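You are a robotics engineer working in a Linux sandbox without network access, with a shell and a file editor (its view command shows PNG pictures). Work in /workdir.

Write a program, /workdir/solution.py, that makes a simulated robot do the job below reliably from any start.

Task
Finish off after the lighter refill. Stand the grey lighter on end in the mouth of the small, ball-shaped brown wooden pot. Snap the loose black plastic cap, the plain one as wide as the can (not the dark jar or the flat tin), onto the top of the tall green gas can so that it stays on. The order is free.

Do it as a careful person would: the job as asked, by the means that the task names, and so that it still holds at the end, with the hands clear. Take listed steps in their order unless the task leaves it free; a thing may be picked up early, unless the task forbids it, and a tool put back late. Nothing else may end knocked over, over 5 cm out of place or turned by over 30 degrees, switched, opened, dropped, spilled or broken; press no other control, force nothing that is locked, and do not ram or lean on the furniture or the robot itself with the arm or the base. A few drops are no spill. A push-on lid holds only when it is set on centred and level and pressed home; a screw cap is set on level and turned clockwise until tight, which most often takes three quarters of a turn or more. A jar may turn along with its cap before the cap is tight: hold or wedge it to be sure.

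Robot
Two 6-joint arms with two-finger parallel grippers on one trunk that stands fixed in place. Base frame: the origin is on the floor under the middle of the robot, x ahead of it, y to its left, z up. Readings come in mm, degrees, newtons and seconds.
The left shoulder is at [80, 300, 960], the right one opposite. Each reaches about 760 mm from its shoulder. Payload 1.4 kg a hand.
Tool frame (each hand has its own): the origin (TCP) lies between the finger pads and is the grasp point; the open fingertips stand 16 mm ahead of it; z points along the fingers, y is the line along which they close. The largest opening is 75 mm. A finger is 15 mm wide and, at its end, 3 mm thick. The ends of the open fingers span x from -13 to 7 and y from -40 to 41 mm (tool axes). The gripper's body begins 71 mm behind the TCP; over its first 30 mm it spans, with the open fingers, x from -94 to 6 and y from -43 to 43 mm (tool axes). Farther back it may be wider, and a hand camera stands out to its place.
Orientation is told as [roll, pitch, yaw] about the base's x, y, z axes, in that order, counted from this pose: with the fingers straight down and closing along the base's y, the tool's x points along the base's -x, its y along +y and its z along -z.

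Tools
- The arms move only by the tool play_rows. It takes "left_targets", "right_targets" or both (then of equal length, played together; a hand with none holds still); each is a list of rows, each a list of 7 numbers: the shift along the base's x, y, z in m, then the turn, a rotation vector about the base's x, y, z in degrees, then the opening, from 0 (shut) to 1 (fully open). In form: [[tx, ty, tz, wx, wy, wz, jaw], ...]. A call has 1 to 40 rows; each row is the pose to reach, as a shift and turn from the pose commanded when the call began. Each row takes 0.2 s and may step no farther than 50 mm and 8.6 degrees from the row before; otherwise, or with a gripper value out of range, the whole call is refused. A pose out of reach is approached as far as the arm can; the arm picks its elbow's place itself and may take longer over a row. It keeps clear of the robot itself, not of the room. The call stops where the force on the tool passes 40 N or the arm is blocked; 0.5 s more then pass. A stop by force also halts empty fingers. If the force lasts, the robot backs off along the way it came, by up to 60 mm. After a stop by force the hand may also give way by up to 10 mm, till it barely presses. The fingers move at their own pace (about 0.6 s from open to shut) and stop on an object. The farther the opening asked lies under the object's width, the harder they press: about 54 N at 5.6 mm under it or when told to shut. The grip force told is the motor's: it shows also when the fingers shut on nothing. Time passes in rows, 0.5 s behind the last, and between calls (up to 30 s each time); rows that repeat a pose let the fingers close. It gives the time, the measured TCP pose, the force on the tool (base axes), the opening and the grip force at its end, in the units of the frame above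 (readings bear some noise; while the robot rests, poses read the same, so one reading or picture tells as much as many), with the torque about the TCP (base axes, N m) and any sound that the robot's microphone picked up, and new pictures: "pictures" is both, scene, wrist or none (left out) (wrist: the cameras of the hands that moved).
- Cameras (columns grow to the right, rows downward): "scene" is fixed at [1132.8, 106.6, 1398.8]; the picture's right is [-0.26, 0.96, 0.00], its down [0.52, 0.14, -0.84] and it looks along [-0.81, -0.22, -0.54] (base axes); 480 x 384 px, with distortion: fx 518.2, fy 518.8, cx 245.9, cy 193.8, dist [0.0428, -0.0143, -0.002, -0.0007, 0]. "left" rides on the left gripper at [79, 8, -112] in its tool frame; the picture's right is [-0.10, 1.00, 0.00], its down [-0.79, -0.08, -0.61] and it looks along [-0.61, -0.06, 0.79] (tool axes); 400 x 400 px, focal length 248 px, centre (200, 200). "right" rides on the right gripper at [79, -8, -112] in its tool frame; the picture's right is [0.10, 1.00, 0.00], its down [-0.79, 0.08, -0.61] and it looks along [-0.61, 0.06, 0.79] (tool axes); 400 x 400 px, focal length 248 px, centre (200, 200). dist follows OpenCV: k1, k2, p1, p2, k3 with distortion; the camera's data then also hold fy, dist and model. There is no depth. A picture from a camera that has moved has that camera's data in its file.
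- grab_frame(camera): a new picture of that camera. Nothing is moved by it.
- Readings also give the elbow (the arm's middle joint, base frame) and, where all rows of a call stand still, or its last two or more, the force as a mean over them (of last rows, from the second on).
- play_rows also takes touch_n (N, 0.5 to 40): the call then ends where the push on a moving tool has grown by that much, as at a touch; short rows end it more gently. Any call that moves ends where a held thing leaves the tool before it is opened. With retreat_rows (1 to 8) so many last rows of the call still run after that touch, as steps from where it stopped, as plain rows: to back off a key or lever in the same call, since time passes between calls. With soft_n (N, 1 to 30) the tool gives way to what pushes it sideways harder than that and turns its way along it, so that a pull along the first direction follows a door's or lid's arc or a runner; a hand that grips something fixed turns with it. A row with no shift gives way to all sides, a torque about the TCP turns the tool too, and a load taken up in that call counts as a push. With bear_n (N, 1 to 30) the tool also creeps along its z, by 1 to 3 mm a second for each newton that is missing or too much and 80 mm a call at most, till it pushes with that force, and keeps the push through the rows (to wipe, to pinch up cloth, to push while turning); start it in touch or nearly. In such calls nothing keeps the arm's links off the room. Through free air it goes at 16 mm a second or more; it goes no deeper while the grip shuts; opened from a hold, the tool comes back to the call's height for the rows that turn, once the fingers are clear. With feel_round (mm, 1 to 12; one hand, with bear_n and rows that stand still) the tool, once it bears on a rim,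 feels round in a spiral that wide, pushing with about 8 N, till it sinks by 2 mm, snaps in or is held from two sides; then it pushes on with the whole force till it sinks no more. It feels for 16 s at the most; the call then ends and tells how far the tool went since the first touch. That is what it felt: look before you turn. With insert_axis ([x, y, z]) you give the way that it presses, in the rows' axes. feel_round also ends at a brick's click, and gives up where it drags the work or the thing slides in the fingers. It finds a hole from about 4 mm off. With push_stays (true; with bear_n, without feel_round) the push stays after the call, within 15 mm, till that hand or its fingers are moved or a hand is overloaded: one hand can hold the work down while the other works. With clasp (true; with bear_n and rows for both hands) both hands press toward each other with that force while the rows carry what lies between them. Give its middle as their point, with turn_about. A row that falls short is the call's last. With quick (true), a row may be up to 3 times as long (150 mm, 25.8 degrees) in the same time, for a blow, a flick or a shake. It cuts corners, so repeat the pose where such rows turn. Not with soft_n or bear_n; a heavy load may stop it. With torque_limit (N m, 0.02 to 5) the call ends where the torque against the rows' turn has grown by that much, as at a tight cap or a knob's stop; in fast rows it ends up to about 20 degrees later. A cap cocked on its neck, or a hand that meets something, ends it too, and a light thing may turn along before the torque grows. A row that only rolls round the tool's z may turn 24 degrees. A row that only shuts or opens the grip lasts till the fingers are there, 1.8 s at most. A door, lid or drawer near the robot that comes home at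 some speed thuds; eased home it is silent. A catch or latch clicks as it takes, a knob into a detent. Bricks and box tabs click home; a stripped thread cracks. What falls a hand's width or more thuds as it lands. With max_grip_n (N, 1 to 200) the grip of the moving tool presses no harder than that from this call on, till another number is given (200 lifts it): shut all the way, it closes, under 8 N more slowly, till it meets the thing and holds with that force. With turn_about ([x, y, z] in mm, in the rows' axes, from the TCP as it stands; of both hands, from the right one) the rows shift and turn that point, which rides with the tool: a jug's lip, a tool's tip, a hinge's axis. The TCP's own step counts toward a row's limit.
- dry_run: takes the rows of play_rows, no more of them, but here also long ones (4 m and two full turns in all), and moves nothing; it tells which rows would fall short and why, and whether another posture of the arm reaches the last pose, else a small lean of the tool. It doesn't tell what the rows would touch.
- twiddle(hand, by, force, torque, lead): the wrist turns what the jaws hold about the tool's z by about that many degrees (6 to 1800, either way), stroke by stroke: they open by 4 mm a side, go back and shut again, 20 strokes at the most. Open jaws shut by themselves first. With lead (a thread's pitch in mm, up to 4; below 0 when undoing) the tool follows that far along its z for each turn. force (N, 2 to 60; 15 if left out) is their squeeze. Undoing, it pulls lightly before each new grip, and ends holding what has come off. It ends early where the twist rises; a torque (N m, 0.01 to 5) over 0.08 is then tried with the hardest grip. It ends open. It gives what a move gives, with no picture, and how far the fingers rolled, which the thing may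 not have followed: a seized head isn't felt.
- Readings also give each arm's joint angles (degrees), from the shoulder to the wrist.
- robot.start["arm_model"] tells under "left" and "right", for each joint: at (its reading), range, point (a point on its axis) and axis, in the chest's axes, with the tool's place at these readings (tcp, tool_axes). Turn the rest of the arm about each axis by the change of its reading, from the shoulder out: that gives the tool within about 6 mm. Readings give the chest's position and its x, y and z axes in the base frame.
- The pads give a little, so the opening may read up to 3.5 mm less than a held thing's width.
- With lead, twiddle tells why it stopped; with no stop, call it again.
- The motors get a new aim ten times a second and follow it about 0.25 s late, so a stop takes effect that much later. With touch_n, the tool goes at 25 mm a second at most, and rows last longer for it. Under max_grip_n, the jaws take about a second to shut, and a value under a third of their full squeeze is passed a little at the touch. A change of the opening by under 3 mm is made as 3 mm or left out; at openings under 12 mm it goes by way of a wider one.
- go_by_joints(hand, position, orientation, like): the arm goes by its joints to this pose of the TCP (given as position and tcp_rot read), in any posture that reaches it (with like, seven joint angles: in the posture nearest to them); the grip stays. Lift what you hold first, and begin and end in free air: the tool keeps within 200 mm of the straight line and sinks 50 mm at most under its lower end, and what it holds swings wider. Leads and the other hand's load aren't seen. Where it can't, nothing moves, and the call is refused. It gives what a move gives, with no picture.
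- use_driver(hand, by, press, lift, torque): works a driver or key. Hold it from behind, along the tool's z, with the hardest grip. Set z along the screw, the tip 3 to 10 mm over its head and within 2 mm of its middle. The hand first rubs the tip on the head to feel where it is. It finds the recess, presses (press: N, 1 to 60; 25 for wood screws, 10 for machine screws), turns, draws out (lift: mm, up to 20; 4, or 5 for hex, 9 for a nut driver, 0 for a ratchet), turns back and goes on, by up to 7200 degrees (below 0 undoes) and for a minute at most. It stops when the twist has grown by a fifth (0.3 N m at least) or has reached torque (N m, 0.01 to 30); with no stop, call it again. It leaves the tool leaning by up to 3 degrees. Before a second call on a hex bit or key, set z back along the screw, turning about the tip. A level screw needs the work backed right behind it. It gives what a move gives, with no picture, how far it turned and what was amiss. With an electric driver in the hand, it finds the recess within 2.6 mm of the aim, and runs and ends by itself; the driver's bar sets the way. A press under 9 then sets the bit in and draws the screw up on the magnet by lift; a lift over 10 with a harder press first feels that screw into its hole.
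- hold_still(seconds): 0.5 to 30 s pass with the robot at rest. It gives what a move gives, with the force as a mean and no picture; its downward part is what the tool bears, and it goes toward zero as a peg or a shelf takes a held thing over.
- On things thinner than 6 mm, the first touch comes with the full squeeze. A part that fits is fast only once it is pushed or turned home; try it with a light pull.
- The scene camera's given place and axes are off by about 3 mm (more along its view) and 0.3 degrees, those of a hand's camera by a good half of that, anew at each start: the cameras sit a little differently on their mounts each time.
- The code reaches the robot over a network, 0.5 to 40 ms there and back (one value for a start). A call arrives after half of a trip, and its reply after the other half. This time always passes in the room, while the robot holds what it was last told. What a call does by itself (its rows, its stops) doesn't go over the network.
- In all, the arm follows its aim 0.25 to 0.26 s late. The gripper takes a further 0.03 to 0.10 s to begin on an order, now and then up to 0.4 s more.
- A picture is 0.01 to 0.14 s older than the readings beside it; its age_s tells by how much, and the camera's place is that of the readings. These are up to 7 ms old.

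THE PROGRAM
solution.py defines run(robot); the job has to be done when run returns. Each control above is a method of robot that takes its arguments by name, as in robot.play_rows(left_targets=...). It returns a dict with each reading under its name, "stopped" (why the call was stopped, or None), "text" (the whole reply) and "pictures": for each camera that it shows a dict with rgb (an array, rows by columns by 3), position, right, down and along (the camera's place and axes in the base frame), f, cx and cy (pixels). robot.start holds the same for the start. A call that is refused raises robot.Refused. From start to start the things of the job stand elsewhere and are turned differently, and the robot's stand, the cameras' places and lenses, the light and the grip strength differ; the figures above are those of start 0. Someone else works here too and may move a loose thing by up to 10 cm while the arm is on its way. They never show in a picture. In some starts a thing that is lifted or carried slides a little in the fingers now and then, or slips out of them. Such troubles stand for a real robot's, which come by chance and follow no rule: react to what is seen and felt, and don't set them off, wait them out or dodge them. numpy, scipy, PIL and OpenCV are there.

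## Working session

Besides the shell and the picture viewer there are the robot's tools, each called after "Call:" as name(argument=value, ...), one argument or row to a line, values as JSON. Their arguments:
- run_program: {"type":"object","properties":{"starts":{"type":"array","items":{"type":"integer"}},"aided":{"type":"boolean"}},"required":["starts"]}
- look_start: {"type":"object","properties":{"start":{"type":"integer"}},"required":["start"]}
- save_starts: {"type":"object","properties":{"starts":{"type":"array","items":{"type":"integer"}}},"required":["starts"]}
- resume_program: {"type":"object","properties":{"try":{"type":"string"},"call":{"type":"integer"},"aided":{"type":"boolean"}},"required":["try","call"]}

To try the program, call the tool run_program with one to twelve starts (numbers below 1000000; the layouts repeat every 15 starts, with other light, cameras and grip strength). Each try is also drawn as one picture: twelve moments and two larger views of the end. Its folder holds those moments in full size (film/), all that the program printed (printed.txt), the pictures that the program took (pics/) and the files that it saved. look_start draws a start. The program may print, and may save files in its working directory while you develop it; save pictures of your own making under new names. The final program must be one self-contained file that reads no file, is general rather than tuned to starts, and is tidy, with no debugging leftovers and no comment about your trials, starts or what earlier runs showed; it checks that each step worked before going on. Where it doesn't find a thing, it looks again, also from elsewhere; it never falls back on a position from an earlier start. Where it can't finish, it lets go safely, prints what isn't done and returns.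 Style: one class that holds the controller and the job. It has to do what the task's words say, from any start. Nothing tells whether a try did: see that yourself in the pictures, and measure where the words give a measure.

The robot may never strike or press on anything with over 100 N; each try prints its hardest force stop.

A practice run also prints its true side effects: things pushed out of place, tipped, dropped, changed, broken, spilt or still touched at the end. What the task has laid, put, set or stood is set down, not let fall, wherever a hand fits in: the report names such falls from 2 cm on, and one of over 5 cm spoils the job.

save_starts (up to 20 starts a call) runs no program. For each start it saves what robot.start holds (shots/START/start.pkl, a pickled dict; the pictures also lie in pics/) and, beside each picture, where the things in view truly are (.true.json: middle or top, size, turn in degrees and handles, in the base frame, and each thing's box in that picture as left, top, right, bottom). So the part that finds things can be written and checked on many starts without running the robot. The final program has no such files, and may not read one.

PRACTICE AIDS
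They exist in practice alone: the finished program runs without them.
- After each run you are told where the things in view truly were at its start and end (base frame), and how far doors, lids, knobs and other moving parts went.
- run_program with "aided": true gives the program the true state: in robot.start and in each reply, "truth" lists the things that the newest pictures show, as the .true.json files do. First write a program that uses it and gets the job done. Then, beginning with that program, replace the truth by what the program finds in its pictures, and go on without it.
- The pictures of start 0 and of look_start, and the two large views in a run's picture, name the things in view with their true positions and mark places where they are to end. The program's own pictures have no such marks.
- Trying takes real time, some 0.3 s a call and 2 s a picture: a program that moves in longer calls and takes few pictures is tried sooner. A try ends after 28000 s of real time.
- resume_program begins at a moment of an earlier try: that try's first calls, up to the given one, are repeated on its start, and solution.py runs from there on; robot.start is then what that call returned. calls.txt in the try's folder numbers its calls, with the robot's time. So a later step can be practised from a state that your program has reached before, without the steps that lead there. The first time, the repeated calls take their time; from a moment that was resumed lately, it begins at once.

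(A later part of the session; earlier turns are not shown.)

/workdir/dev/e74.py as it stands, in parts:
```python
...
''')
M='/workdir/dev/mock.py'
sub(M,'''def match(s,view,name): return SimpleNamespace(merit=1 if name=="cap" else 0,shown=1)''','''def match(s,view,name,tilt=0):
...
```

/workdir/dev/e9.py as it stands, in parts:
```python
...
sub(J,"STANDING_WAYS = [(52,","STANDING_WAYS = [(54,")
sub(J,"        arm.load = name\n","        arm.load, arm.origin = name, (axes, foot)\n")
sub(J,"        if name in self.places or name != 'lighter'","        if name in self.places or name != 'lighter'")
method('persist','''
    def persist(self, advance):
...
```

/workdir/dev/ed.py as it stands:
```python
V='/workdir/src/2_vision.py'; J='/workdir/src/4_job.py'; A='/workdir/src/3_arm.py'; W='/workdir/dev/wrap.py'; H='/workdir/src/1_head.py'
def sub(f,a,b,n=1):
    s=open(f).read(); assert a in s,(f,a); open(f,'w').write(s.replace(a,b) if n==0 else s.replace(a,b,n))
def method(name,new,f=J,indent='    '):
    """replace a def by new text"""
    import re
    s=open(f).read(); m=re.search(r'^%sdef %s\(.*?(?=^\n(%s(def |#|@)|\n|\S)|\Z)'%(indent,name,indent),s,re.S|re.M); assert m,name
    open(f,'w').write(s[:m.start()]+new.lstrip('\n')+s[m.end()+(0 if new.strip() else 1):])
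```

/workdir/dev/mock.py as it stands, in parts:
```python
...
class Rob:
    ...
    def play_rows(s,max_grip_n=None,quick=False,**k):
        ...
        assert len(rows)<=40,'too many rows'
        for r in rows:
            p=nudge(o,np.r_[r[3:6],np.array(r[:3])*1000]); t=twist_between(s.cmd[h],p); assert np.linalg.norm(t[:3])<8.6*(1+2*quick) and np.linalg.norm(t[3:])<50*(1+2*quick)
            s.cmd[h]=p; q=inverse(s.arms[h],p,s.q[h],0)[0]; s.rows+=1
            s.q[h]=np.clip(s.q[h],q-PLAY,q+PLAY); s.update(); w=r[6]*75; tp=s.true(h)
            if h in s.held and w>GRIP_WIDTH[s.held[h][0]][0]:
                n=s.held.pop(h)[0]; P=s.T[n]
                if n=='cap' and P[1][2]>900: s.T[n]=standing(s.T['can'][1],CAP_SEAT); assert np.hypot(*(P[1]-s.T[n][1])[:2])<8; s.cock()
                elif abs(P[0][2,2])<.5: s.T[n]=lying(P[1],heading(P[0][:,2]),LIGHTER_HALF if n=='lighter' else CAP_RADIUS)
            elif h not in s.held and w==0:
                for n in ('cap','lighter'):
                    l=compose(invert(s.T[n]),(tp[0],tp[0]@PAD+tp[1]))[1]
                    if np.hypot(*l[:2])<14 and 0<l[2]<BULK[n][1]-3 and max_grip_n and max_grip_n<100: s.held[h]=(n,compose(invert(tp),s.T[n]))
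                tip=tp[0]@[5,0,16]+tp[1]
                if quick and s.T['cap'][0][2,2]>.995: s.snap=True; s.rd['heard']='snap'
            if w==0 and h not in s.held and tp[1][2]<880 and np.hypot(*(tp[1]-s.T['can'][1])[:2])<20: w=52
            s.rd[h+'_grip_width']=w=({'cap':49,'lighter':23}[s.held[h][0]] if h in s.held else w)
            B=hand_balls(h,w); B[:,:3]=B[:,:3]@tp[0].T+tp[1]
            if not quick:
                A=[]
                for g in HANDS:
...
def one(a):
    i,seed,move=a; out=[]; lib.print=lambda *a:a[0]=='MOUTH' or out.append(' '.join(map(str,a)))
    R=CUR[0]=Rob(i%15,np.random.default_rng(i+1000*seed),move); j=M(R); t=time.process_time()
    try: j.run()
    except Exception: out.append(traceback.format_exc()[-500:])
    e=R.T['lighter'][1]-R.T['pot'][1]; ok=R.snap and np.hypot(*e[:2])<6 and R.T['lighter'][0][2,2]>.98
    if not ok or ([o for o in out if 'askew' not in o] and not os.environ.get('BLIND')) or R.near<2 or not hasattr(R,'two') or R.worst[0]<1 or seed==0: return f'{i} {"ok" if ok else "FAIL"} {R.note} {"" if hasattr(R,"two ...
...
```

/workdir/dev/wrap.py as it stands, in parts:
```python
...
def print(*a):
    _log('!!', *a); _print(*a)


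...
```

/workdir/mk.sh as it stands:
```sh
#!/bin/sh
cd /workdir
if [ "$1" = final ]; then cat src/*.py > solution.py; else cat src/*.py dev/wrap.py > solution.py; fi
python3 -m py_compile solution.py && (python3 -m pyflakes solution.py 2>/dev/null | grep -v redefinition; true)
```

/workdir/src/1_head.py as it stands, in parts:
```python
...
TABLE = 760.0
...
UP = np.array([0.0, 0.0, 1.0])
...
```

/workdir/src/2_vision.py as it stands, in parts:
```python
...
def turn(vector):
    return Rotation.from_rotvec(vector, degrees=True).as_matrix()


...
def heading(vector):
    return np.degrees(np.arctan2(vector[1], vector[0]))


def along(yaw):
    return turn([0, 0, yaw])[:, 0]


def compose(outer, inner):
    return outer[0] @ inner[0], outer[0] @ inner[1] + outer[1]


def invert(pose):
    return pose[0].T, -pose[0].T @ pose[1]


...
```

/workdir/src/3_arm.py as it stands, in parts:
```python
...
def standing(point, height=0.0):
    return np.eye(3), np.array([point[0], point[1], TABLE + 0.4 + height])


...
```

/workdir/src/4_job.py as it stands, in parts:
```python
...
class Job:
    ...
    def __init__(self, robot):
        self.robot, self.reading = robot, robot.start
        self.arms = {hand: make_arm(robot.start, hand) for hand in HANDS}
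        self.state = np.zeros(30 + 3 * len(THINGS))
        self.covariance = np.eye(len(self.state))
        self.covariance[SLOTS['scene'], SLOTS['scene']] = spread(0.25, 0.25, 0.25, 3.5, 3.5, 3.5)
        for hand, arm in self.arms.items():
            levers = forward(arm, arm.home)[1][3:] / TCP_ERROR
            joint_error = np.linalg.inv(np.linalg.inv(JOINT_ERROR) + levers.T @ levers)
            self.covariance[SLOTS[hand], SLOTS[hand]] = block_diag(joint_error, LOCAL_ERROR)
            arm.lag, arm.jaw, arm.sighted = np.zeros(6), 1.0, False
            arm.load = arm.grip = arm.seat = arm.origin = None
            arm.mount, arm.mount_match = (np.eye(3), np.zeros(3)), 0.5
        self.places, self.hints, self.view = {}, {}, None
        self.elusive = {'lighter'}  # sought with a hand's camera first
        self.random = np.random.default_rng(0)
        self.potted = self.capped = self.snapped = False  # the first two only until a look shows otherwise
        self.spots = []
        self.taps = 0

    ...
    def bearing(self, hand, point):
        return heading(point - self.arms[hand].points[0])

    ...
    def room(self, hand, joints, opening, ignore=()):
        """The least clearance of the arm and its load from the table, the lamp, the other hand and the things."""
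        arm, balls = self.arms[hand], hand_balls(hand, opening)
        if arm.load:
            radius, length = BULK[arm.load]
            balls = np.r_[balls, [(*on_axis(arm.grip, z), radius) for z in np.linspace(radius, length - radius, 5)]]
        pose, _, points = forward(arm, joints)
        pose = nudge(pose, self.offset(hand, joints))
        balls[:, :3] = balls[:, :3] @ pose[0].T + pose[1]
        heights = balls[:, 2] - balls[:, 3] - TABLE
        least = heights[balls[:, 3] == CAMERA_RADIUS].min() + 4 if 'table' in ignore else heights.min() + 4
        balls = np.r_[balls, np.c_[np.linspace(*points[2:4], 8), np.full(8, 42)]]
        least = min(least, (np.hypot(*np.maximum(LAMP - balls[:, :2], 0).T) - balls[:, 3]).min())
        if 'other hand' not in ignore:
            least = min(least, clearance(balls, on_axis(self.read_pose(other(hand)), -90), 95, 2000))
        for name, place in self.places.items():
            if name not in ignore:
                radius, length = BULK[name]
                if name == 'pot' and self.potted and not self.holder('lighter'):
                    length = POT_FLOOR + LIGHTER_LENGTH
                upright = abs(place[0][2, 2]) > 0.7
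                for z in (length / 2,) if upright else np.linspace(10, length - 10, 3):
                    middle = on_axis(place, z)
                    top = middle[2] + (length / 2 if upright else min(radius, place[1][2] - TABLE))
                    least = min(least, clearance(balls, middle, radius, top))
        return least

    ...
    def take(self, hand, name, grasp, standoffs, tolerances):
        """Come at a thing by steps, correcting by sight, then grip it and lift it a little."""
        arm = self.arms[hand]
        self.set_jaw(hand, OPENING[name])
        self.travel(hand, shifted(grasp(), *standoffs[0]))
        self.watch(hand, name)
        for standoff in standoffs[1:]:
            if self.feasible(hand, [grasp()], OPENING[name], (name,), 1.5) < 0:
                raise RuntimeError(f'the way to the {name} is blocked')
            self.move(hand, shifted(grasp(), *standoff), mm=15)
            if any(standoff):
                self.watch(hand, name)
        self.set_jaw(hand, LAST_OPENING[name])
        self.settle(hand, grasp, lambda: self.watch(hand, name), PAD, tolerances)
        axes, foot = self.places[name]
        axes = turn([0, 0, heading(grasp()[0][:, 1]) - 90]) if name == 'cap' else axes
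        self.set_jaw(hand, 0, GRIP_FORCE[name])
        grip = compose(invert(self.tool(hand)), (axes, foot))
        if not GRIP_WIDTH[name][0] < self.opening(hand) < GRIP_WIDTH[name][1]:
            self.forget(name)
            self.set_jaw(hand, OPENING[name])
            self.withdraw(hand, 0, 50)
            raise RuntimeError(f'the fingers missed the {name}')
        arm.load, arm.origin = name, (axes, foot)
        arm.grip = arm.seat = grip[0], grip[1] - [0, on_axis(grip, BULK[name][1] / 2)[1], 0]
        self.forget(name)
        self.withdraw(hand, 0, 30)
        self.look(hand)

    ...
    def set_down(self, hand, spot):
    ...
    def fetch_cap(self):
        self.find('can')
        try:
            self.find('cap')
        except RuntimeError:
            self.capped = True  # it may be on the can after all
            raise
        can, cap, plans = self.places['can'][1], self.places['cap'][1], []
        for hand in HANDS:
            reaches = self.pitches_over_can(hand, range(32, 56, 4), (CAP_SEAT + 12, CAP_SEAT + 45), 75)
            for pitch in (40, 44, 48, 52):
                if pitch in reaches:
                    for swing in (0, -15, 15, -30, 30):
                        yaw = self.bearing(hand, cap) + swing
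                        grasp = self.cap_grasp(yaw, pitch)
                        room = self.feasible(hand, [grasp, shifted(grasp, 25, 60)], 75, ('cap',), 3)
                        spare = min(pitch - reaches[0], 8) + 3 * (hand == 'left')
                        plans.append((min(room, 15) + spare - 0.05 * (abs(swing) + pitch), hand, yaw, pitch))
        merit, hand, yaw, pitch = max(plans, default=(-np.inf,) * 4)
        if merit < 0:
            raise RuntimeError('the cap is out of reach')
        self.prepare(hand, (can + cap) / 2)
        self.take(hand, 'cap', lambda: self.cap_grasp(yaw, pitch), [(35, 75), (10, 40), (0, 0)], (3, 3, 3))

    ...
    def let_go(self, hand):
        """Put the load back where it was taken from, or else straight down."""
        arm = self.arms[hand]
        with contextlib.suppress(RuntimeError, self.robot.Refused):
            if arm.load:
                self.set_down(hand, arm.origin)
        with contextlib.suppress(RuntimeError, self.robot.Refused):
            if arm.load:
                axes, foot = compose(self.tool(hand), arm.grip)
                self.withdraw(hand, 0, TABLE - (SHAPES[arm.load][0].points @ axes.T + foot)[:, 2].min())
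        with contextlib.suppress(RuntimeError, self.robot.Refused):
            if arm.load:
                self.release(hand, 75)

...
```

Call:
run_program(
  starts=[2,7,10,13],
  aided=true,
)

```text
start 2: the program ran to its end; ended at 262 s after 154 calls; force stops 0; side effects: none; picture: runs/073_start2/film.png
truly, at the start (base frame, mm): pocket lighter middle [478.0, -5.0, 768.0], turned -85.0 degrees; small wooden pot middle [581.0, -265.0, 784.0], turned 71.0 degrees; butane can middle [499.0, 63.0, 857.0], turned -75.0 degrees; square file middle [433.0, 217.0, 763.0], turned -65.0 degrees; mechanical pencil middle [499.0, 169.0, 764.0], turned -48.0 degrees; steel micro spatula middle [465.0, 105.0, 762.0], turned 6.0 degrees; push pin middle [488.0, -47.0, 765.0], turned 76.0 degrees; stubby screwdriver middle [562.0, 171.0, 770.0], turned 14.0 degrees; can cap middle [600.0, -100.0, 778.0], turned 0.0 degrees; ballpoint pen middle [566.0, 165.0, 765.0], turned -94.0 degrees; paper tissue strip middle [480.0, -24.0, 761.0], its own corners [[427.0, -193.0, 760.0], [523.0, -193.0, 760.0], [545.0, 145.0, 771.0], [441.0, 129.0, 763.0]], 100% lying open; clipper lever middle [604.0, 241.0, 767.0], turned to -0.0 degrees (shut 0.0, open 360.0); thick filling nozzle middle [450.0, 28.0, 767.0], turned 0.0 degrees; nail clipper middle [605.0, 243.0, 765.0], turned -109.0 degrees; brass spacer middle [618.0, 281.0, 764.0], turned 16.0 degrees; chewing gum pack middle [617.0, 184.0, 764.0], turned -39.0 degrees
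truly, at the end (base frame, mm): pocket lighter middle [579.0, -264.0, 804.0], turned -78.0 degrees; small wooden pot middle [581.0, -265.0, 784.0], turned 71.0 degrees; butane can middle [499.0, 63.0, 857.0], turned -74.0 degrees; square file middle [433.0, 217.0, 763.0], turned -65.0 degrees; can cap middle [499.0, 63.0, 959.0], turned 18.0 degrees; mechanical pencil middle [499.0, 169.0, 764.0], turned -48.0 degrees; stubby screwdriver middle [562.0, 171.0, 770.0], turned 14.0 degrees; ballpoint pen middle [566.0, 165.0, 765.0], turned -94.0 degrees; thick filling nozzle middle [451.0, 28.0, 767.0], turned 0.0 degrees; push pin middle [488.0, -46.0, 765.0], turned 76.0 degrees; clipper lever middle [604.0, 241.0, 767.0], turned to -0.0 degrees (shut 0.0, open 360.0); nail clipper middle [605.0, 243.0, 765.0], turned -109.0 degrees; paper tissue strip middle [480.0, -24.0, 761.0], its own corners [[428.0, -194.0, 760.0], [523.0, -193.0, 760.0], [545.0, 145.0, 771.0], [441.0, 129.0, 763.0]], 100% lying open; chewing gum pack middle [617.0, 184.0, 764.0], turned -39.0 degrees; splitter lead middle [580.0, 92.0, 764.0]; smoked box lid middle [682.0, 261.0, 863.0], turned to -0.0 degrees (shut 0.0, open 110.0)
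truly, parts that move: clipper lever turns from 0 (shut) to 360 (open) degrees: -0 at the start, -0 to -0 on the way, -0 at the end; torch button slides from 0 (shut) to 2 (open) mm: -0 at the start, -0 to -0 on the way, -0 at the end; gas lever slides from 0 (shut) to 3 (open) mm: -0 at the start, -0 to -0 on the way, -0 at the end; spark wheel turns from 0 (shut) to 360 (open) degrees: 0 at the start, 0 to 0 on the way, 0 at the end; valve stem slides from 0 (shut) to 2 (open) mm: -0 at the start, -0 to -0 on the way, -0 at the end; task lamp button slides from 0 (shut) to 3 (open) mm: -0 at the start, -0 to -0 on the way, -0 at the end; smoked box lid turns from 0 (shut) to 110 (open) degrees: -0 at the start, -0 to -0 on the way, -0 at the end
Setback: the left arm cannot reach.
askew injected 180
Setback: the cap sits askew.
t 261.8 calls 154 pics 62 cpu 30

start 7: the program ran to its end; ended at 222 s after 119 calls; force stops 0; side effects: none; picture: runs/073_start7/film.png
truly, at the start (base frame, mm): pocket lighter middle [478.0, 45.0, 768.0], turned -85.0 degrees; small wooden pot middle [647.0, -277.0, 784.0], turned -46.0 degrees; butane can middle [499.0, 113.0, 857.0], turned -75.0 degrees; square file middle [433.0, 267.0, 763.0], turned -65.0 degrees; mechanical pencil middle [499.0, 219.0, 764.0], turned -48.0 degrees; steel micro spatula middle [465.0, 155.0, 762.0], turned 6.0 degrees; stubby screwdriver middle [562.0, 221.0, 770.0], turned 14.0 degrees; ballpoint pen middle [566.0, 215.0, 765.0], turned -94.0 degrees; clipper lever middle [604.0, 291.0, 767.0], turned to -0.0 degrees (shut 0.0, open 360.0); nail clipper middle [605.0, 293.0, 765.0], turned -109.0 degrees; brass spacer middle [618.0, 331.0, 764.0], turned 16.0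 degrees; thick filling nozzle middle [450.0, 78.0, 767.0], turned 0.0 degrees; chewing gum pack middle [617.0, 234.0, 764.0], turned -39.0 degrees; splitter lead middle [580.0, 142.0, 764.0]; splitter lead middle [588.0, 138.0, 764.0]; splitter socket middle [552.0, 97.0, 765.0], turned 82.0 degrees
truly, at the end (base frame, mm): pocket lighter middle [647.0, -274.0, 805.0], turned -82.0 degrees; small wooden pot middle [647.0, -277.0, 784.0], turned -46.0 degrees; butane can middle [500.0, 113.0, 857.0], turned -74.0 degrees; can cap middle [500.0, 113.0, 959.0], turned 35.0 degrees; stubby screwdriver middle [562.0, 221.0, 770.0], turned 14.0 degrees; ballpoint pen middle [566.0, 215.0, 765.0], turned -94.0 degrees; clipper lever middle [604.0, 291.0, 767.0], turned to -0.0 degrees (shut 0.0, open 360.0); splitter lead middle [580.0, 142.0, 764.0]; nail clipper middle [605.0, 293.0, 765.0], turned -109.0 degrees; splitter socket middle [552.0, 97.0, 765.0], turned 82.0 degrees; paper tissue strip middle [480.0, 26.0, 761.0], its own corners [[425.0, -142.0, 760.0], [521.0, -143.0, 760.0], [546.0, 195.0, 771.0], [442.0, 180.0, 763.0]], 100% lying open; splitter lead middle [588.0, 138.0, 764.0]; chewing gum pack middle [617.0, 234.0, 764.0], turned -39.0 degrees; splitter socket middle [565.0, 95.0, 765.0], turned 88.0 degrees; thin gold ring middle [583.0, 118.0, 762.0], turned 19.0 degrees; brass spacer middle [618.0, 331.0, 764.0], turned 16.0 degrees
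truly, parts that move: clipper lever turns from 0 (shut) to 360 (open) degrees: -0 at the start, -0 to -0 on the way, -0 at the end; gas lever slides from 0 (shut) to 3 (open) mm: -0 at the start, -0 to -0 on the way, -0 at the end; spark wheel turns from 0 (shut) to 360 (open) degrees: 0 at the start, 0 to 0 on the way, 0 at the end; valve stem slides from 0 (shut) to 2 (open) mm: -0 at the start, -0 to -0 on the way, -0 at the end; torch button slides from 0 (shut) to 2 (open) mm: -0 at the start, -0 to -0 on the way, -0 at the end
askew injected 0
t 221.5 calls 119 pics 46 cpu 21

start 10: the program ran to its end; ended at 215 s after 113 calls; force stops 0; side effects: none; picture: runs/073_start10/film.png
truly, at the start (base frame, mm): pocket lighter middle [478.0, 95.0, 768.0], turned -85.0 degrees; small wooden pot middle [570.0, -241.0, 784.0], turned -122.0 degrees; butane can middle [499.0, 163.0, 857.0], turned -75.0 degrees; square file middle [433.0, 317.0, 763.0], turned -65.0 degrees; mechanical pencil middle [499.0, 269.0, 764.0], turned -48.0 degrees; steel micro spatula middle [465.0, 205.0, 762.0], turned 6.0 degrees; stubby screwdriver middle [562.0, 271.0, 770.0], turned 14.0 degrees; ballpoint pen middle [566.0, 265.0, 765.0], turned -94.0 degrees; thick filling nozzle middle [450.0, 128.0, 767.0], turned 0.0 degrees; clipper lever middle [604.0, 341.0, 767.0], turned to -0.0 degrees (shut 0.0, open 360.0); splitter lead middle [580.0, 192.0, 764.0]; nail clipper middle [605.0, 343.0, 765.0], turned -109.0 degrees; splitter socket middle [552.0, 147.0, 765.0], turned 82.0 degrees; chewing gum pack middle [617.0, 284.0, 764.0], turned -39.0 degrees; splitter lead middle [588.0, 188.0, 764.0]; splitter socket middle [565.0, 145.0, 765.0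], turned 88.0 degrees
truly, at the end (base frame, mm): pocket lighter middle [570.0, -240.0, 804.0], turned -81.0 degrees; small wooden pot middle [570.0, -241.0, 784.0], turned -122.0 degrees; butane can middle [498.0, 167.0, 857.0], turned -75.0 degrees; can cap middle [498.0, 167.0, 959.0], turned 18.0 degrees; square file middle [433.0, 317.0, 763.0], turned -65.0 degrees; mechanical pencil middle [499.0, 269.0, 764.0], turned -48.0 degrees; spark wheel middle [571.0, -242.0, 843.0], turned to 0.0 degrees (shut 0.0, open 360.0); stubby screwdriver middle [562.0, 271.0, 770.0], turned 14.0 degrees; ballpoint pen middle [566.0, 265.0, 765.0], turned -94.0 degrees; paper tissue strip middle [480.0, 76.0, 761.0], its own corners [[427.0, -93.0, 760.0], [523.0, -93.0, 760.0], [545.0, 245.0, 773.0], [441.0, 229.0, 763.0]], 100% lying open; splitter socket middle [552.0, 147.0, 765.0], turned 82.0 degrees; splitter lead middle [580.0, 192.0, 764.0]; push pin middle [488.0, 54.0, 765.0], turned 76.0 degrees; splitter socket middle [565.0, 145.0, 765.0], turned 88.0 degrees; splitter lead middle [588.0, 188.0, 764.0]; thin gold ring middle [583.0, 168.0, 762.0], turned 19.0 degrees
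truly, parts that move: clipper lever turns from 0 (shut) to 360 (open) degrees: -0 at the start, -0 to -0 on the way, -0 at the end; gas lever slides from 0 (shut) to 3 (open) mm: -0 at the start, -0 to -0 on the way, -0 at the end; spark wheel turns from 0 (shut) to 360 (open) degrees: 0 at the start, 0 to 0 on the way, 0 at the end; torch button slides from 0 (shut) to 2 (open) mm: -0 at the start, -0 to -0 on the way, -0 at the end
askew injected 90
t 214.9 calls 113 pics 42 cpu 20

start 13: the program ran to its end; ended at 257 s after 143 calls; force stops 0; side effects: none; picture: runs/073_start13/film.png
truly, at the start (base frame, mm): pocket lighter middle [528.0, 95.0, 768.0], turned -85.0 degrees; small wooden pot middle [636.0, -224.0, 784.0], turned 173.0 degrees; butane can middle [549.0, 163.0, 857.0], turned -75.0 degrees; square file middle [483.0, 317.0, 763.0], turned -65.0 degrees; steel micro spatula middle [515.0, 205.0, 762.0], turned 6.0 degrees; mechanical pencil middle [549.0, 269.0, 764.0], turned -48.0 degrees; stubby screwdriver middle [612.0, 271.0, 770.0], turned 14.0 degrees; thick filling nozzle middle [500.0, 128.0, 767.0], turned 0.0 degrees; ballpoint pen middle [616.0, 265.0, 765.0], turned -94.0 degrees; splitter lead middle [630.0, 192.0, 764.0]; clipper lever middle [654.0, 341.0, 767.0], turned to -0.0 degrees (shut 0.0, open 360.0); paper tissue strip middle [530.0, 76.0, 761.0], its own corners [[477.0, -93.0, 760.0], [573.0, -93.0, 760.0], [595.0, 245.0, 771.0], [491.0, 229.0, 763.0]], 100% lying open; nail clipper middle [655.0, 343.0, 765.0], turned -109.0 degrees; splitter lead middle [638.0, 188.0, 764.0]; chewing gum pack middle [667.0, 284.0, 764.0], turned -39.0 degrees; thin gold ring middle [633.0, 168.0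, 762.0], turned 19.0 degrees
truly, at the end (base frame, mm): pocket lighter middle [636.0, -225.0, 804.0], turned -76.0 degrees; small wooden pot middle [636.0, -224.0, 784.0], turned 173.0 degrees; butane can middle [549.0, 165.0, 857.0], turned -76.0 degrees; can cap middle [549.0, 165.0, 959.0], turned 59.0 degrees; mechanical pencil middle [549.0, 269.0, 764.0], turned -48.0 degrees; stubby screwdriver middle [612.0, 271.0, 770.0], turned 14.0 degrees; paper tissue strip middle [530.0, 76.0, 761.0], its own corners [[477.0, -93.0, 760.0], [573.0, -93.0, 760.0], [595.0, 245.0, 772.0], [491.0, 229.0, 763.0]], 100% lying open; ballpoint pen middle [616.0, 265.0, 765.0], turned -94.0 degrees; push pin middle [538.0, 54.0, 765.0], turned 76.0 degrees; splitter socket middle [602.0, 147.0, 765.0], turned 82.0 degrees; splitter lead middle [630.0, 192.0, 764.0]; splitter socket middle [615.0, 145.0, 765.0], turned 88.0 degrees; splitter lead middle [638.0, 188.0, 764.0]; clipper lever middle [654.0, 341.0, 767.0], turned to -0.0 degrees (shut 0.0, open 360.0); nail clipper middle [655.0, 343.0, 765.0], turned -109.0 degrees; chewing gum pack middle [667.0, 284.0, 764.0], turned -39.0 degrees
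truly, parts that move: clipper lever turns from 0 (shut) to 360 (open) degrees: -0 at the start, -0 to -0 on the way, -0 at the end; gas lever slides from 0 (shut) to 3 (open) mm: -0 at the start, -0 to -0 on the way, -0 at the end; spark wheel turns from 0 (shut) to 360 (open) degrees: 0 at the start, 0 to 0 on the way, 0 at the end; torch button slides from 0 (shut) to 2 (open) mm: -0 at the start, -0 to -0 on the way, -0 at the end; upper ear cup turns from 0 (shut) to 60 (open) degrees: -0 at the start, -0 to -0 on the way, -0 at the end; valve stem slides from 0 (shut) to 2 (open) mm: -0 at the start, -0 to -0 on the way, -0 at the end
Setback: the way to the cap is blocked.
askew injected -45
Setback: the cap sits askew.
t 257.5 calls 143 pics 57 cpu 28
```

```bash
cd /workdir; for s in 2 7 10 13; do echo "=== $s"; awk '/askew injected/{p=1} p' runs/073_start$s/log.txt | grep -E "^!!|^==|ONCAN|grip cap|track cap" | grep -v "== settle\|== find" | cut -c1-200 | sed 's/ err.*true/ true/' | head -$([ $s = 2 -o $s = 13 ] && echo 26 || echo 8); done; echo; for s in 2 13; do grep -B7 "Setback: the left arm cannot\|Setback: the way" runs/073_start$s/log.txt | cut -c1-190; done
```

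```text
=== 2
!! askew injected 180
== release ['left']
== check_cap
   ONCAN True merit 0.97
!! Setback: the cap sits askew.
== fetch_cap []
== take ['left', 'cap']
   [107 left] track cap ok merit 0.76 m 0.93 sh 1.00 sur 0.9 tw [-2.1, 0.1, 0.2] at [504.5, 62.2, 958.9] true [493.0, 63.0, 961.0] tilt 10
   [109 left] track cap ok merit 0.88 m 0.93 sh 1.00 sur 0.9 tw [0.3, -0.7, 0.3] at [504.8, 62.2, 958.9] true [493.0, 63.0, 961.0] tilt 10
   [111 left] track cap ok merit 0.92 m 0.92 sh 1.00 sur 0.4 tw [0.3, -0.1, 0.0] at [504.9, 62.2, 958.9] true [493.0, 63.0, 961.0] tilt 10
   [114] grip cap merit 0.91 steady 0.23 tw [-1.9, -9.0, 1.3, 0.5, 0.5, -0.4] SLID foot [16.0, 0.5, 22.4] pitch 31.4 true [495.0, 61.0, 992.0] tilt 10
== seat_cap ['left']
   [116] grip cap merit 0.99 steady 0.99 tw [-0.6, -0.1, 0.1, -0.2, 0.2, 0.6]  foot [15.9, 0.6, 22.7] pitch 31.5 true [460.0, 82.0, 1005.0] tilt 1
   [118] grip cap merit 0.87 steady 0.86 tw [-0.4, -0.1, 0.2, -0.5, 0.3, 0.4]  foot [15.7, 0.7, 22.5] pitch 31.5 true [499.0, 60.0, 990.0] tilt 1
   [120] grip cap merit 0.98 steady 0.98 tw [-0.5, -0.1, 0.3, -0.3, 0.4, 0.6]  foot [15.8, 0.7, 22.7] pitch 31.5 true [499.0, 61.0, 975.0] tilt 1
   [122] grip cap merit 0.93 steady 0.92 tw [-0.5, -0.1, 0.4, -0.2, 0.2, 0.5]  foot [15.9, 0.6, 22.7] pitch 31.5 true [500.0, 60.0, 969.0] tilt 1
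   [124] grip cap merit 0.74 steady 0.71 tw [0.4, -4.7, -0.2, 3.4, 1.0, -2.9]  foot [15.9, 0.6, 22.5] pitch 31.5 true [499.0, 61.0, 960.0] tilt 1
== release ['left']
== check_cap
   ONCAN True merit 0.85
== press_cap []
== check_cap
   ONCAN True merit 0.79
== tap ['left']
== check_cap
   ONCAN True merit 0.77
=== 7
!! askew injected 0
== release ['left']
== check_cap
   ONCAN True merit 0.89
== press_cap []
== check_cap
   ONCAN True merit 0.73
== tap ['left']
=== 10
!! askew injected 90
== release ['left']
== check_cap
   ONCAN True merit 0.90
== press_cap []
== check_cap
   ONCAN True merit 0.73
== tap ['left']
=== 13
!! askew injected -45
== release ['left']
== check_cap
   ONCAN True merit 0.84
!! Setback: the cap sits askew.
== fetch_cap []
== take ['left', 'cap']
   [95 left] track cap ok merit 0.91 m 0.91 sh 1.00 sur 0.7 tw [-0.4, -1.0, -1.0] at [541.6, 150.7, 959.1] true [550.0, 156.0, 961.0] tilt 9
   [97 left] track cap ok merit 0.85 m 0.85 sh 1.00 sur 1.2 tw [-0.9, -1.0, -0.3] at [541.5, 150.7, 959.1] true [550.0, 156.0, 961.0] tilt 9
   [99 left] track cap ok merit 0.90 m 0.90 sh 1.00 sur 2.4 tw [-1.2, 0.8, -0.6] at [541.3, 151.0, 959.1] true [550.0, 156.0, 961.0] tilt 9
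   [102] grip cap merit 0.54 steady 0.09 tw [0.3, 2.6, -0.2, 11.0, -1.3, 14.0] SLID foot [23.2, -1.4, 36.8] pitch 42.3 true [549.0, 157.0, 972.0] tilt 8
== seat_cap ['left']
   [104] grip cap merit 0.90 steady 0.51 tw [0.3, 5.6, -0.3, 0.7, 1.3, -3.3] SLID foot [23.9, -0.0, 33.5] pitch 47.9 true [504.0, 174.0, 1008.0] tilt 5
   [106] grip cap merit 0.82 steady 0.82 tw [0.0, 0.2, 0.0, 0.3, -0.0, -0.3]  foot [24.1, -0.1, 33.5] pitch 47.9 true [550.0, 160.0, 986.0] tilt 1
   [108] grip cap merit 0.73 steady 0.78 tw [-0.1, -1.1, 0.1, 0.4, 0.2, -0.1]  foot [24.0, 0.2, 33.4] pitch 47.8 true [551.0, 160.0, 975.0] tilt 1
   [110] grip cap merit 0.96 steady 0.96 tw [-0.2, 0.1, 0.2, 0.4, 0.2, -0.5]  foot [24.1, 0.1, 33.4] pitch 47.8 true [552.0, 160.0, 967.0] tilt 2
   [112] grip cap merit 0.93 steady 0.93 tw [-0.2, 0.0, 0.2, -0.1, 0.1, -0.2]  foot [23.8, -0.0, 33.4] pitch 47.9 true [552.0, 162.0, 964.0] tilt 1
   [114] grip cap merit 0.96 steady 0.95 tw [-0.3, -0.0, 0.1, 0.3, -0.5, -0.0]  foot [24.1, -0.5, 33.5] pitch 47.8 true [552.0, 162.0, 968.0] tilt 1
   [116] grip cap merit 0.76 steady 0.73 tw [-0.1, 3.9, 0.1, 5.8, -0.1, 2.5]  foot [23.9, -0.1, 33.4] pitch 48.0 true [551.0, 161.0, 960.0] tilt 1
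== release ['left']
== check_cap
   ONCAN True merit 0.84
== press_cap []
== check_cap
   ONCAN True merit 0.79
== tap ['left']

#67 t=115.2 play_rows left n=2  [563.3, -73.6, 841.1] [1.7, -43.8, -23.3] w 75.1 F [-5.5, 4.0, 0.8]   | miss [-0.3, 1.0, -6.1]
   [68 left] track cap ok merit 0.98 m 0.98 sh 1.00 sur 2.6 tw [8.1, -5.7, 7.7] at [604.9, -98.5, 778.5] err [4.9, 1.5] true [600.0, -100.0, 778.0] tilt 0
#69 t=118.0 play_rows left n=10  [591.7, -86.5, 818.7] [1.1, -45.0, -22.5] w 75.1 F [-3.7, 1.9, 1.1]   | miss [2.2, -0.3, -0.7]
   [70 left] track cap ok merit 0.53 m 0.53 sh 1.00 sur 1.1 tw [-1.5, -1.5, 1.8] at [605.2, -98.1, 778.5] err [5.2, 1.9] true [600.0, -100.0, 778.0] tilt 0
#71 t=120.2 play_rows left n=7  [597.2, -92.2, 773.6] [1.6, -45.3, -22.5] w 75.1 F [-3.6, 2.8, 1.8]   | miss [0.4, -1.9, -6.9]
== settle ['left']
   [72 left] track cap ok merit 0.88 m 0.98 sh 1.00 sur 4.1 tw [6.3, -5.5, -1.4] at [606.5, -99.9, 778.5] err [6.5, 0.1] true [600.0, -100.0, 778.0] tilt 0
!! Setback: the left arm cannot reach.
   [59 left] track can ok merit 0.88 m 0.88 sh 0.76 sur 1.9 tw [6.8, -0.7, -1.9] at [536.5, 157.9, 869.0] err [-12.5, -5.1] true [549.0, 163.0, 857.0] tilt 0
   [59 left] track pot NO merit 0.47 m 0.59 sh 0.35 sur 0.3 tw [0.4, 0.3, -0.4] at [622.3, -229.1, 785.0] err [-13.7, -5.1] true [636.0, -224.0, 784.0] tilt 0
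== take ['left', 'cap']
#60 t=116.2 play_rows left n=30  [613.6, 18.0, 870.0] [-0.6, -41.2, -27.4] w 75.1 F [-4.7, 3.1, 0.3]   | miss [-0.0, -1.6, 3.6]
   [61 left] track cap ok merit 0.99 m 0.99 sh 1.00 sur 1.7 tw [2.3, -6.8, 2.9] at [637.1, -5.3, 778.5] err [-12.9, -5.3] true [650.0, 0.0, 778.0] tilt 0
#62 t=118.7 play_rows left n=9  [636.3, 0.8, 838.1] [-1.0, -42.3, -26.9] w 75.1 F [-8.1, 5.2, -0.2]   | miss [2.5, -1.7, 3.7]
   [63 left] track cap ok merit 0.99 m 0.99 sh 1.00 sur 1.3 tw [2.5, -2.2, -0.1] at [637.9, -5.4, 778.5] err [-12.1, -5.4] true [650.0, 0.0, 778.0] tilt 0
!! Setback: the way to the cap is blocked.
```

```bash
cd /workdir; for s in 2 7 10 13; do echo "=== $s"; grep -B9 "askew injected" runs/073_start$s/log.txt | grep -E "^#|grip cap" | sed -E 's/ w [0-9.]+ F.*\|/ /; s/ merit.*true/ true/' | cut -c1-130; done; cd dev; OMP_NUM_THREADS=1 ASKEW=2 BLIND=0.1 NB=3 timeout 550 python3 mock.py 75 3 | cut -c1-420
```

```text
=== 2
   [94] grip cap true [501.0, 62.0, 976.0] tilt 1
#95 t=152.6 play_rows left n=3  [500.8, 68.2, 968.1] [0.2, -49.4, -29.4]  miss [0.9, -0.4, -0.2]
   [96] grip cap true [501.0, 62.0, 968.0] tilt 1
#97 t=154.4 play_rows left n=4  [502.7, 66.4, 960.6] [-0.2, -50.1, -29.1]  miss [2.5, -1.4, 0.6]
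   [98] grip cap true [502.0, 60.0, 961.0] tilt 1
=== 7
   [85] grip cap true [499.0, 112.0, 976.0] tilt 0
#86 t=146.9 play_rows left n=3  [496.3, 113.8, 971.6] [1.3, -39.5, -25.2]  miss [0.9, -0.6, -0.9]
   [87] grip cap true [501.0, 112.0, 966.0] tilt 0
#88 t=149.0 play_rows left n=5  [497.5, 113.4, 965.3] [1.2, -39.6, -25.3]  miss [1.9, -0.4, -0.8]
   [89] grip cap true [502.0, 111.0, 960.0] tilt 0
=== 10
   [79] grip cap true [499.0, 162.0, 965.0] tilt 1
#80 t=146.8 play_rows left n=2  [500.4, 162.7, 976.6] [-3.4, -40.1, -12.9]  miss [0.0, -1.0, -1.0]
   [81] grip cap true [499.0, 162.0, 966.0] tilt 1
#82 t=148.6 play_rows left n=5  [501.5, 164.7, 972.0] [-3.3, -40.6, -12.5]  miss [0.8, 2.3, 0.6]
   [83] grip cap true [499.0, 163.0, 961.0] tilt 0
=== 13
   [83] grip cap true [550.0, 163.0, 967.0] tilt 1
#84 t=149.9 play_rows left n=2  [544.2, 162.1, 978.7] [-0.2, -44.9, -16.5]  miss [-0.8, -1.8, -0.6]
   [85] grip cap true [548.0, 163.0, 966.0] tilt 2
#86 t=151.8 play_rows left n=5  [545.7, 163.8, 973.6] [-0.4, -45.7, -15.9]  miss [1.7, 1.1, 0.2]
   [87] grip cap true [550.0, 163.0, 960.0] tilt 1
11 FAIL  blind:lighter@take>settle blind:can@seat_cap blind:can@seat_cap ONEHAND can [499. 113.] pot [ 546. -257.] rows 989 calls 87 cpu 10 (-12, 'can') arms 99 ['Setback: the lighter is not where it was.', 'Setback: the cap sits askew.', 'Setback: the can is not where it was.', 'Setback: the can is not where it was.']
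29 ok  blind:pot@stand_lighter blind:can@seat_cap>settle blind:cap@take  can [499.  63.] pot [ 590. -236.] rows 1269 calls 114 cpu 13 (-16, 'can') arms 60 ['Setback: the pot is not where it was.', 'Setback: the cap sits askew.', 'Setback: the cap sits askew.', 'Setback: the can is not where it was.']
38 ok  blind:can@seat_cap blind:can@seat_cap blind:can@seat_cap>settle  can [499. 113.] pot [ 653. -243.] rows 1284 calls 118 cpu 8 (-25, 'can') arms 56 ['Setback: the can is not where it was.', 'Setback: the can is not where it was.', 'Setback: the can is not where it was.', 'Setback: the cap is not on the can.']
42 FAIL  blind:can@seat_cap>check_cap blind:can@seat_cap blind:can@press_cap>check_cap ONEHAND can [499. 113.] pot [ 710. -154.] rows 957 calls 78 cpu 7 (-13, 'can') arms 126 ['Setback: the can is not where it was.', 'Setback: the cap sits askew.', 'Setback: the can is not where it was.', 'Setback: the can is not where it was.']
51 ok  blind:lighter@take blind:pot@stand_lighter>settle blind:can@seat_cap  can [499. 113.] pot [ 681. -198.] rows 1335 calls 121 cpu 9 (-7, 'can') arms 53 ['Setback: the lighter is not where it was.', 'Setback: the pot is not where it was.', 'Setback: the can is not where it was.', 'Setback: the cap sits askew.']
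```

```bash
cd /workdir/dev; cat > q8.py <<'E'
import mock,lib,sys
from mock import *
def tr(name):
    f=getattr(M,name)
    def g(s,*a,**k):
        try: r=f(s,*a,**k); print(name,'ok',s.robot.worst,end='; '); return r
        except Exception as e: print(name,'EXC',e,s.robot.worst,end='; '); raise
    setattr(M,name,g)
for n in 'set_down let_go seat_cap fetch_cap press_cap'.split(): tr(n)
for i in sys.argv[2:]: print(str(one((int(i),int(sys.argv[1]),None)))[:60],'\n')
E
OMP_NUM_THREADS=1 ASKEW=2 BLIND=0.1 NB=3 python3 q8.py 3 38 11 51 | cut -c1-1100
```

```text
set_down ok (11, 'can'); fetch_cap ok (3, 'pot'); seat_cap EXC the can is not where it was (3, 'pot'); seat_cap EXC the can is not where it was (3, 'pot'); seat_cap EXC the can is not where it was (3, 'pot'); set_down EXC the left arm cannot reach (3, 'pot'); let_go ok (-20, 'can'); let_go ok (-20, 'can'); press_cap EXC the cap is not on the can (-25, 'can'); fetch_cap ok (-25, 'can'); seat_cap EXC the cap sits askew (-25, 'can'); fetch_cap ok (-25, 'can'); seat_cap EXC the cap sits askew (-25, 'can'); let_go ok (-25, 'can'); let_go ok (-25, 'can'); fetch_cap ok (-25, 'can'); seat_cap ok (-25, 'can'); press_cap ok (-25, 'can'); 38 ok  blind:can@seat_cap blind:can@seat_cap blind:can@seat_ 

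set_down ok (10, 'can'); fetch_cap ok (3, 'pot'); seat_cap EXC the cap sits askew (3, 'pot'); fetch_cap ok (3, 'pot'); seat_cap EXC the can is not where it was (3, 'pot'); seat_cap EXC the can is not where it was (3, 'pot'); set_down EXC the left arm cannot reach (3, 'pot'); let_go ok (-12, 'can'); let_go ok (-12, 'can'); press_cap EXC the cap is not on the can (-12, 'can'); fetch_cap EXC the way to the cap is blocked (-12, 'can'); fetch_cap EXC the way to the cap is blocked (-12, 'can'); let_go ok (-12, 'can'); let_go ok (-12, 'can'); fetch_cap EXC the way to the cap is blocked (-12, 'can'); fetch_cap EXC the way to the cap is blocked (-12, 'can'); fetch_cap EXC the way to the cap is blocked (-12, 'can'); let_go ok (-12, 'can'); let_go ok (-12, 'can'); 11 FAIL  blind:lighter@take>settle blind:can@seat_cap blind: 

set_down ok (10, 'can'); fetch_cap ok (3, 'pot'); seat_cap EXC the can is not where it was (3, 'pot'); seat_cap EXC the cap sits askew (3, 'pot'); fetch_cap ok (3, 'pot'); seat_cap EXC the cap sits askew (3, 'pot'); let_go ok (3, 'pot'); let_go ok (3, 'pot'); fetch_cap ok (3, 'pot'); seat_cap EXC the right arm cannot reach (3, 'pot'); seat_cap EXC the right arm cannot reach (3, 'pot'); seat_cap EXC the right arm cannot reach (3, 'pot'); let_go ok (3, 'pot'); set_down EXC the right arm cannot reach (3, 'pot'); let_go ok (-7, 'can'); press_cap EXC the cap is not on the can (-7, 'can'); fetch_cap ok (-7, 'can'); seat_cap ok (-7, 'can'); press_cap ok (-7, 'can'); 51 ok  blind:lighter@take blind:pot@stand_lighter>settle bli 
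```

```bash
cd /workdir/dev; cat > e75.py <<'E'
from ed import *
sub(J,"arm.load = arm.grip = arm.seat = arm.origin = None","arm.load = arm.grip = arm.seat = None")
sub(J,"self.places, self.hints, self.view = {}, {}, None","self.places, self.hints, self.origins, self.view = {}, {}, {}, None")
sub(J,'''        arm.load, arm.origin = name, (axes, foot)
''','''        arm.load = name
        self.origins[name] = (axes, foot) if foot[2] < TABLE + 100 else self.origins.get(name, (axes, foot))
''')
sub(J,"+ 3 * (hand == 'left')","+ 5 * (hand == 'left')")
sub(J,'''        """Put the load back where it was taken from, or else straight down."""
        arm = self.arms[hand]
        with contextlib.suppress(RuntimeError, self.robot.Refused):
            if arm.load:
                self.set_down(hand, arm.origin)
''','''        """Put the load back where it was taken from the table, or else straight down."""
        arm = self.arms[hand]
        for tilt in (0, 8, 16):  # with its fingers raised, an arm reaches farther
            with contextlib.suppress(RuntimeError, self.robot.Refused):
                if arm.load:
                    axes, foot = self.origins[arm.load]
                    axes = turn(tilt * along(self.bearing(hand, foot) - 90)) @ axes
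                    self.set_down(hand, (axes, foot + 0.4 * tilt * UP))
''')
M='/workdir/dev/mock.py'
sub(M,"max_grip_n<100: s.held[h]=(n,compose(invert(tp),s.T[n]))","max_grip_n<100: s.held[h]=(n,compose(invert(tp),(s.T[n][0]@turn([0,0,(n=='cap')*(heading(tp[0][:,1])-heading(s.T[n][0][:,1]))]),s.T[n][1])))")
sub(M,"                elif abs(P[0][2,2])<.5:","                elif n=='cap': s.T[n]=standing(P[1])\n                elif abs(P[0][2,2])<.5:")
E
python3 e75.py; cd ..; ./mk.sh; cd dev; OMP_NUM_THREADS=1 ASKEW=2 BLIND=0.1 NB=3 timeout 560 python3 mock.py 75 3 | cut -c1-420
```

```text
18 ok  blind:cap@take>settle blind:can@seat_cap blind:cap@take>settle  can [499. 113.] pot [ 635. -175.] rows 1463 calls 127 cpu 21 (-4, 'can') arms 52 ['Setback: the cap is not where it was.', 'Setback: the cap sits askew.', 'Setback: the can is not where it was.', 'Setback: the cap is not on the can.']
27 ok  blind:lighter@take>settle blind:can@seat_cap blind:can@seat_cap  can [499. 113.] pot [ 710. -154.] rows 1227 calls 116 cpu 10 (-20, 'can') arms 69 ['Setback: the lighter is not where it was.', 'Setback: the can is not where it was.', 'Setback: the cap sits askew.', 'Setback: the can is not where it was.']
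38 ok  blind:can@seat_cap blind:can@seat_cap blind:can@seat_cap>settle  can [499. 113.] pot [ 653. -243.] rows 1329 calls 121 cpu 12 (-8, 'can') arms 56 ['Setback: the can is not where it was.', 'Setback: the can is not where it was.', 'Setback: the can is not where it was.', 'Setback: the cap is not on the can.']
```

```bash
cd /workdir/dev; sed -i "s/for n in 'set_down let_go seat_cap fetch_cap press_cap'.split(): tr(n)/for n in 'set_down seat_cap fetch_cap press_cap'.split(): tr(n)\n_c=M.cross\ndef cr(s,*a,**k):\n    w=s.robot.worst; r=_c(s,*a,**k)\n    if s.robot.worst[0]<min(w[0],1): print('CROSS hit',s.robot.worst,'known',list(s.places),a[0],a[1][1].round(),end='; ')\nM.cross=cr/" q8.py; OMP_NUM_THREADS=1 ASKEW=2 BLIND=0.1 NB=3 python3 q8.py 3 18 27 38 | cut -c1-800
```

```text
set_down ok (11, 'can'); fetch_cap EXC the cap is not where it was (2, 'pot'); fetch_cap ok (2, 'pot'); seat_cap EXC the cap sits askew (2, 'pot'); fetch_cap ok (2, 'pot'); seat_cap EXC the can is not where it was (2, 'pot'); set_down EXC the left arm cannot reach (2, 'pot'); set_down ok (2, 'pot'); CROSS hit (-4, 'can') known ['pot', 'torch'] left [340. 260. 960.]; press_cap EXC the cap is not on the can (-4, 'can'); fetch_cap EXC the cap is not where it was (-4, 'can'); fetch_cap ok (-4, 'can'); seat_cap EXC the cap sits askew (-4, 'can'); fetch_cap ok (-4, 'can'); seat_cap ok (-4, 'can'); press_cap ok (-4, 'can'); 18 ok  blind:cap@take>settle blind:can@seat_cap blind:cap@ta 

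set_down ok (16, 'can'); fetch_cap ok (3, 'pot'); seat_cap EXC the can is not where it was (3, 'pot'); seat_cap EXC the cap sits askew (3, 'pot'); fetch_cap ok (3, 'pot'); seat_cap EXC the can is not where it was (3, 'pot'); set_down EXC the left arm cannot reach (3, 'pot'); CROSS hit (0, 'can') known ['pot', 'torch'] left [596. -47. 827.]; set_down ok (0, 'can'); CROSS hit (-20, 'can') known ['pot', 'torch'] left [340. 260. 960.]; press_cap EXC the cap is not on the can (-20, 'can'); fetch_cap ok (-20, 'can'); seat_cap EXC the cap sits askew (-20, 'can'); fetch_cap ok (-20, 'can'); seat_cap ok (-20, 'can'); press_cap ok (-20, 'can'); 27 ok  blind:lighter@take>settle blind:can@seat_cap blind:ca 

set_down ok (11, 'can'); fetch_cap ok (3, 'pot'); seat_cap EXC the can is not where it was (3, 'pot'); seat_cap EXC the can is not where it was (3, 'pot'); seat_cap EXC the can is not where it was (3, 'pot'); set_down ok (3, 'pot'); CROSS hit (-8, 'can') known ['pot', 'torch'] left [340. 260. 960.]; press_cap EXC the cap is not on the can (-8, 'can'); fetch_cap ok (-8, 'can'); seat_cap EXC the cap sits askew (-8, 'can'); fetch_cap ok (-8, 'can'); seat_cap EXC the cap sits askew (-8, 'can'); fetch_cap ok (-8, 'can'); seat_cap ok (-8, 'can'); press_cap ok (-8, 'can'); 38 ok  blind:can@seat_cap blind:can@seat_cap blind:can@seat_ 
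```

```bash
cd /workdir/dev; cat > e76.py <<'E'
from ed import *
sub(J,'''        for name, place in self.places.items():
            if name not in ignore:
''','''        lost = {'can': standing(self.hints['can'])} if 'can' in self.hints else {}  # it may well be there still
        for name, place in {**lost, **self.places}.items():
            if name not in ignore:
''')
E
python3 e76.py; cd ..; ./mk.sh; cd dev; (OMP_NUM_THREADS=1 ASKEW=2 BLIND=0.1 NB=3 timeout 570 python3 mock.py 75 3 | cut -c1-420)
```

```text
(no output)
```

```bash
cd /workdir/dev; OMP_NUM_THREADS=1 python3 mock.py 15 1; echo moved; OMP_NUM_THREADS=1 timeout 520 python3 mock.py 90 5 any | grep -E "FAIL|\(-[0-9]+, '" | cut -c1-260
```

```text
moved
10 FAIL lighter->[570. 137.]  can [499. 163.] pot [ 570. -241.] rows 513 calls 52 cpu 37 (25, 'torch') arms 63 ['Setback: the lighter is out of reach.', 'Setback: the lighter is out of reach.', 'Setback: the lighter is out of reach.', 'Setback: the lighter is 
12 FAIL lighter->[544.  52.]  can [499. 113.] pot [ 710. -154.] rows 515 calls 52 cpu 35 (24, 'can') arms 14 ['Setback: the lighter is out of reach.', 'Setback: the lighter is out of reach.', 'Setback: the lighter is out of reach.', 'Setback: the lighter is ou
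15 FAIL lighter->[580.  50.]  can [549. 113.] pot [ 569. -249.] rows 508 calls 51 cpu 41 (27, 'can') arms 40 ['Setback: the lighter is out of reach.', 'Setback: the lighter is out of reach.', 'Setback: the lighter is out of reach.', 'Setback: the lighter is ou
24 FAIL lighter->[559.  55.]  can [499. 113.] pot [ 572. -202.] rows 503 calls 51 cpu 35 (25, 'torch') arms 54 ['Setback: the lighter is out of reach.', 'Setback: the lighter is out of reach.', 'Setback: the lighter is out of reach.', 'Setback: the lighter is 
28 FAIL pot->[ 559. -253.]  can [549. 163.] pot [ 559. -253.] rows 518 calls 52 cpu 51 (27, 'torch') arms 30 ['Setback: the lighter is out of reach.', 'Setback: the lighter is out of reach.', 'Setback: the lighter is out of reach.', 'Setback: the lighter is ou
52 FAIL lighter->[554.  59.]  can [499. 113.] pot [ 647. -277.] rows 501 calls 51 cpu 48 (24, 'torch') arms 46 ['Setback: the lighter is out of reach.', 'Setback: the lighter is out of reach.', 'Setback: the lighter is out of reach.', 'Setback: the lighter is 
```

```bash
cd /workdir; ./mk.sh final; awk 'length>120' solution.py | wc -l; mkdir -p keep/src_076; cp src/* keep/src_076/; cp solution.py keep/final_076.py; diff keep/final_073.py solution.py | grep -c '^[<>]'; python3 - <<'E'
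import random,glob
used={int(d.split('start')[-1]) for d in glob.glob('/workdir/runs/*start*')}
S=[412827,681125,565833,145045,347956,980775,910964]+[random.randrange(1000,66000)*15+l for l in (2,13,4,7,8)]
print(S,[s for s in S if s in used])
E
```

```text
0
65
[412827, 681125, 565833, 145045, 347956, 980775, 910964, 256337, 48703, 804634, 792652, 609803] []
```

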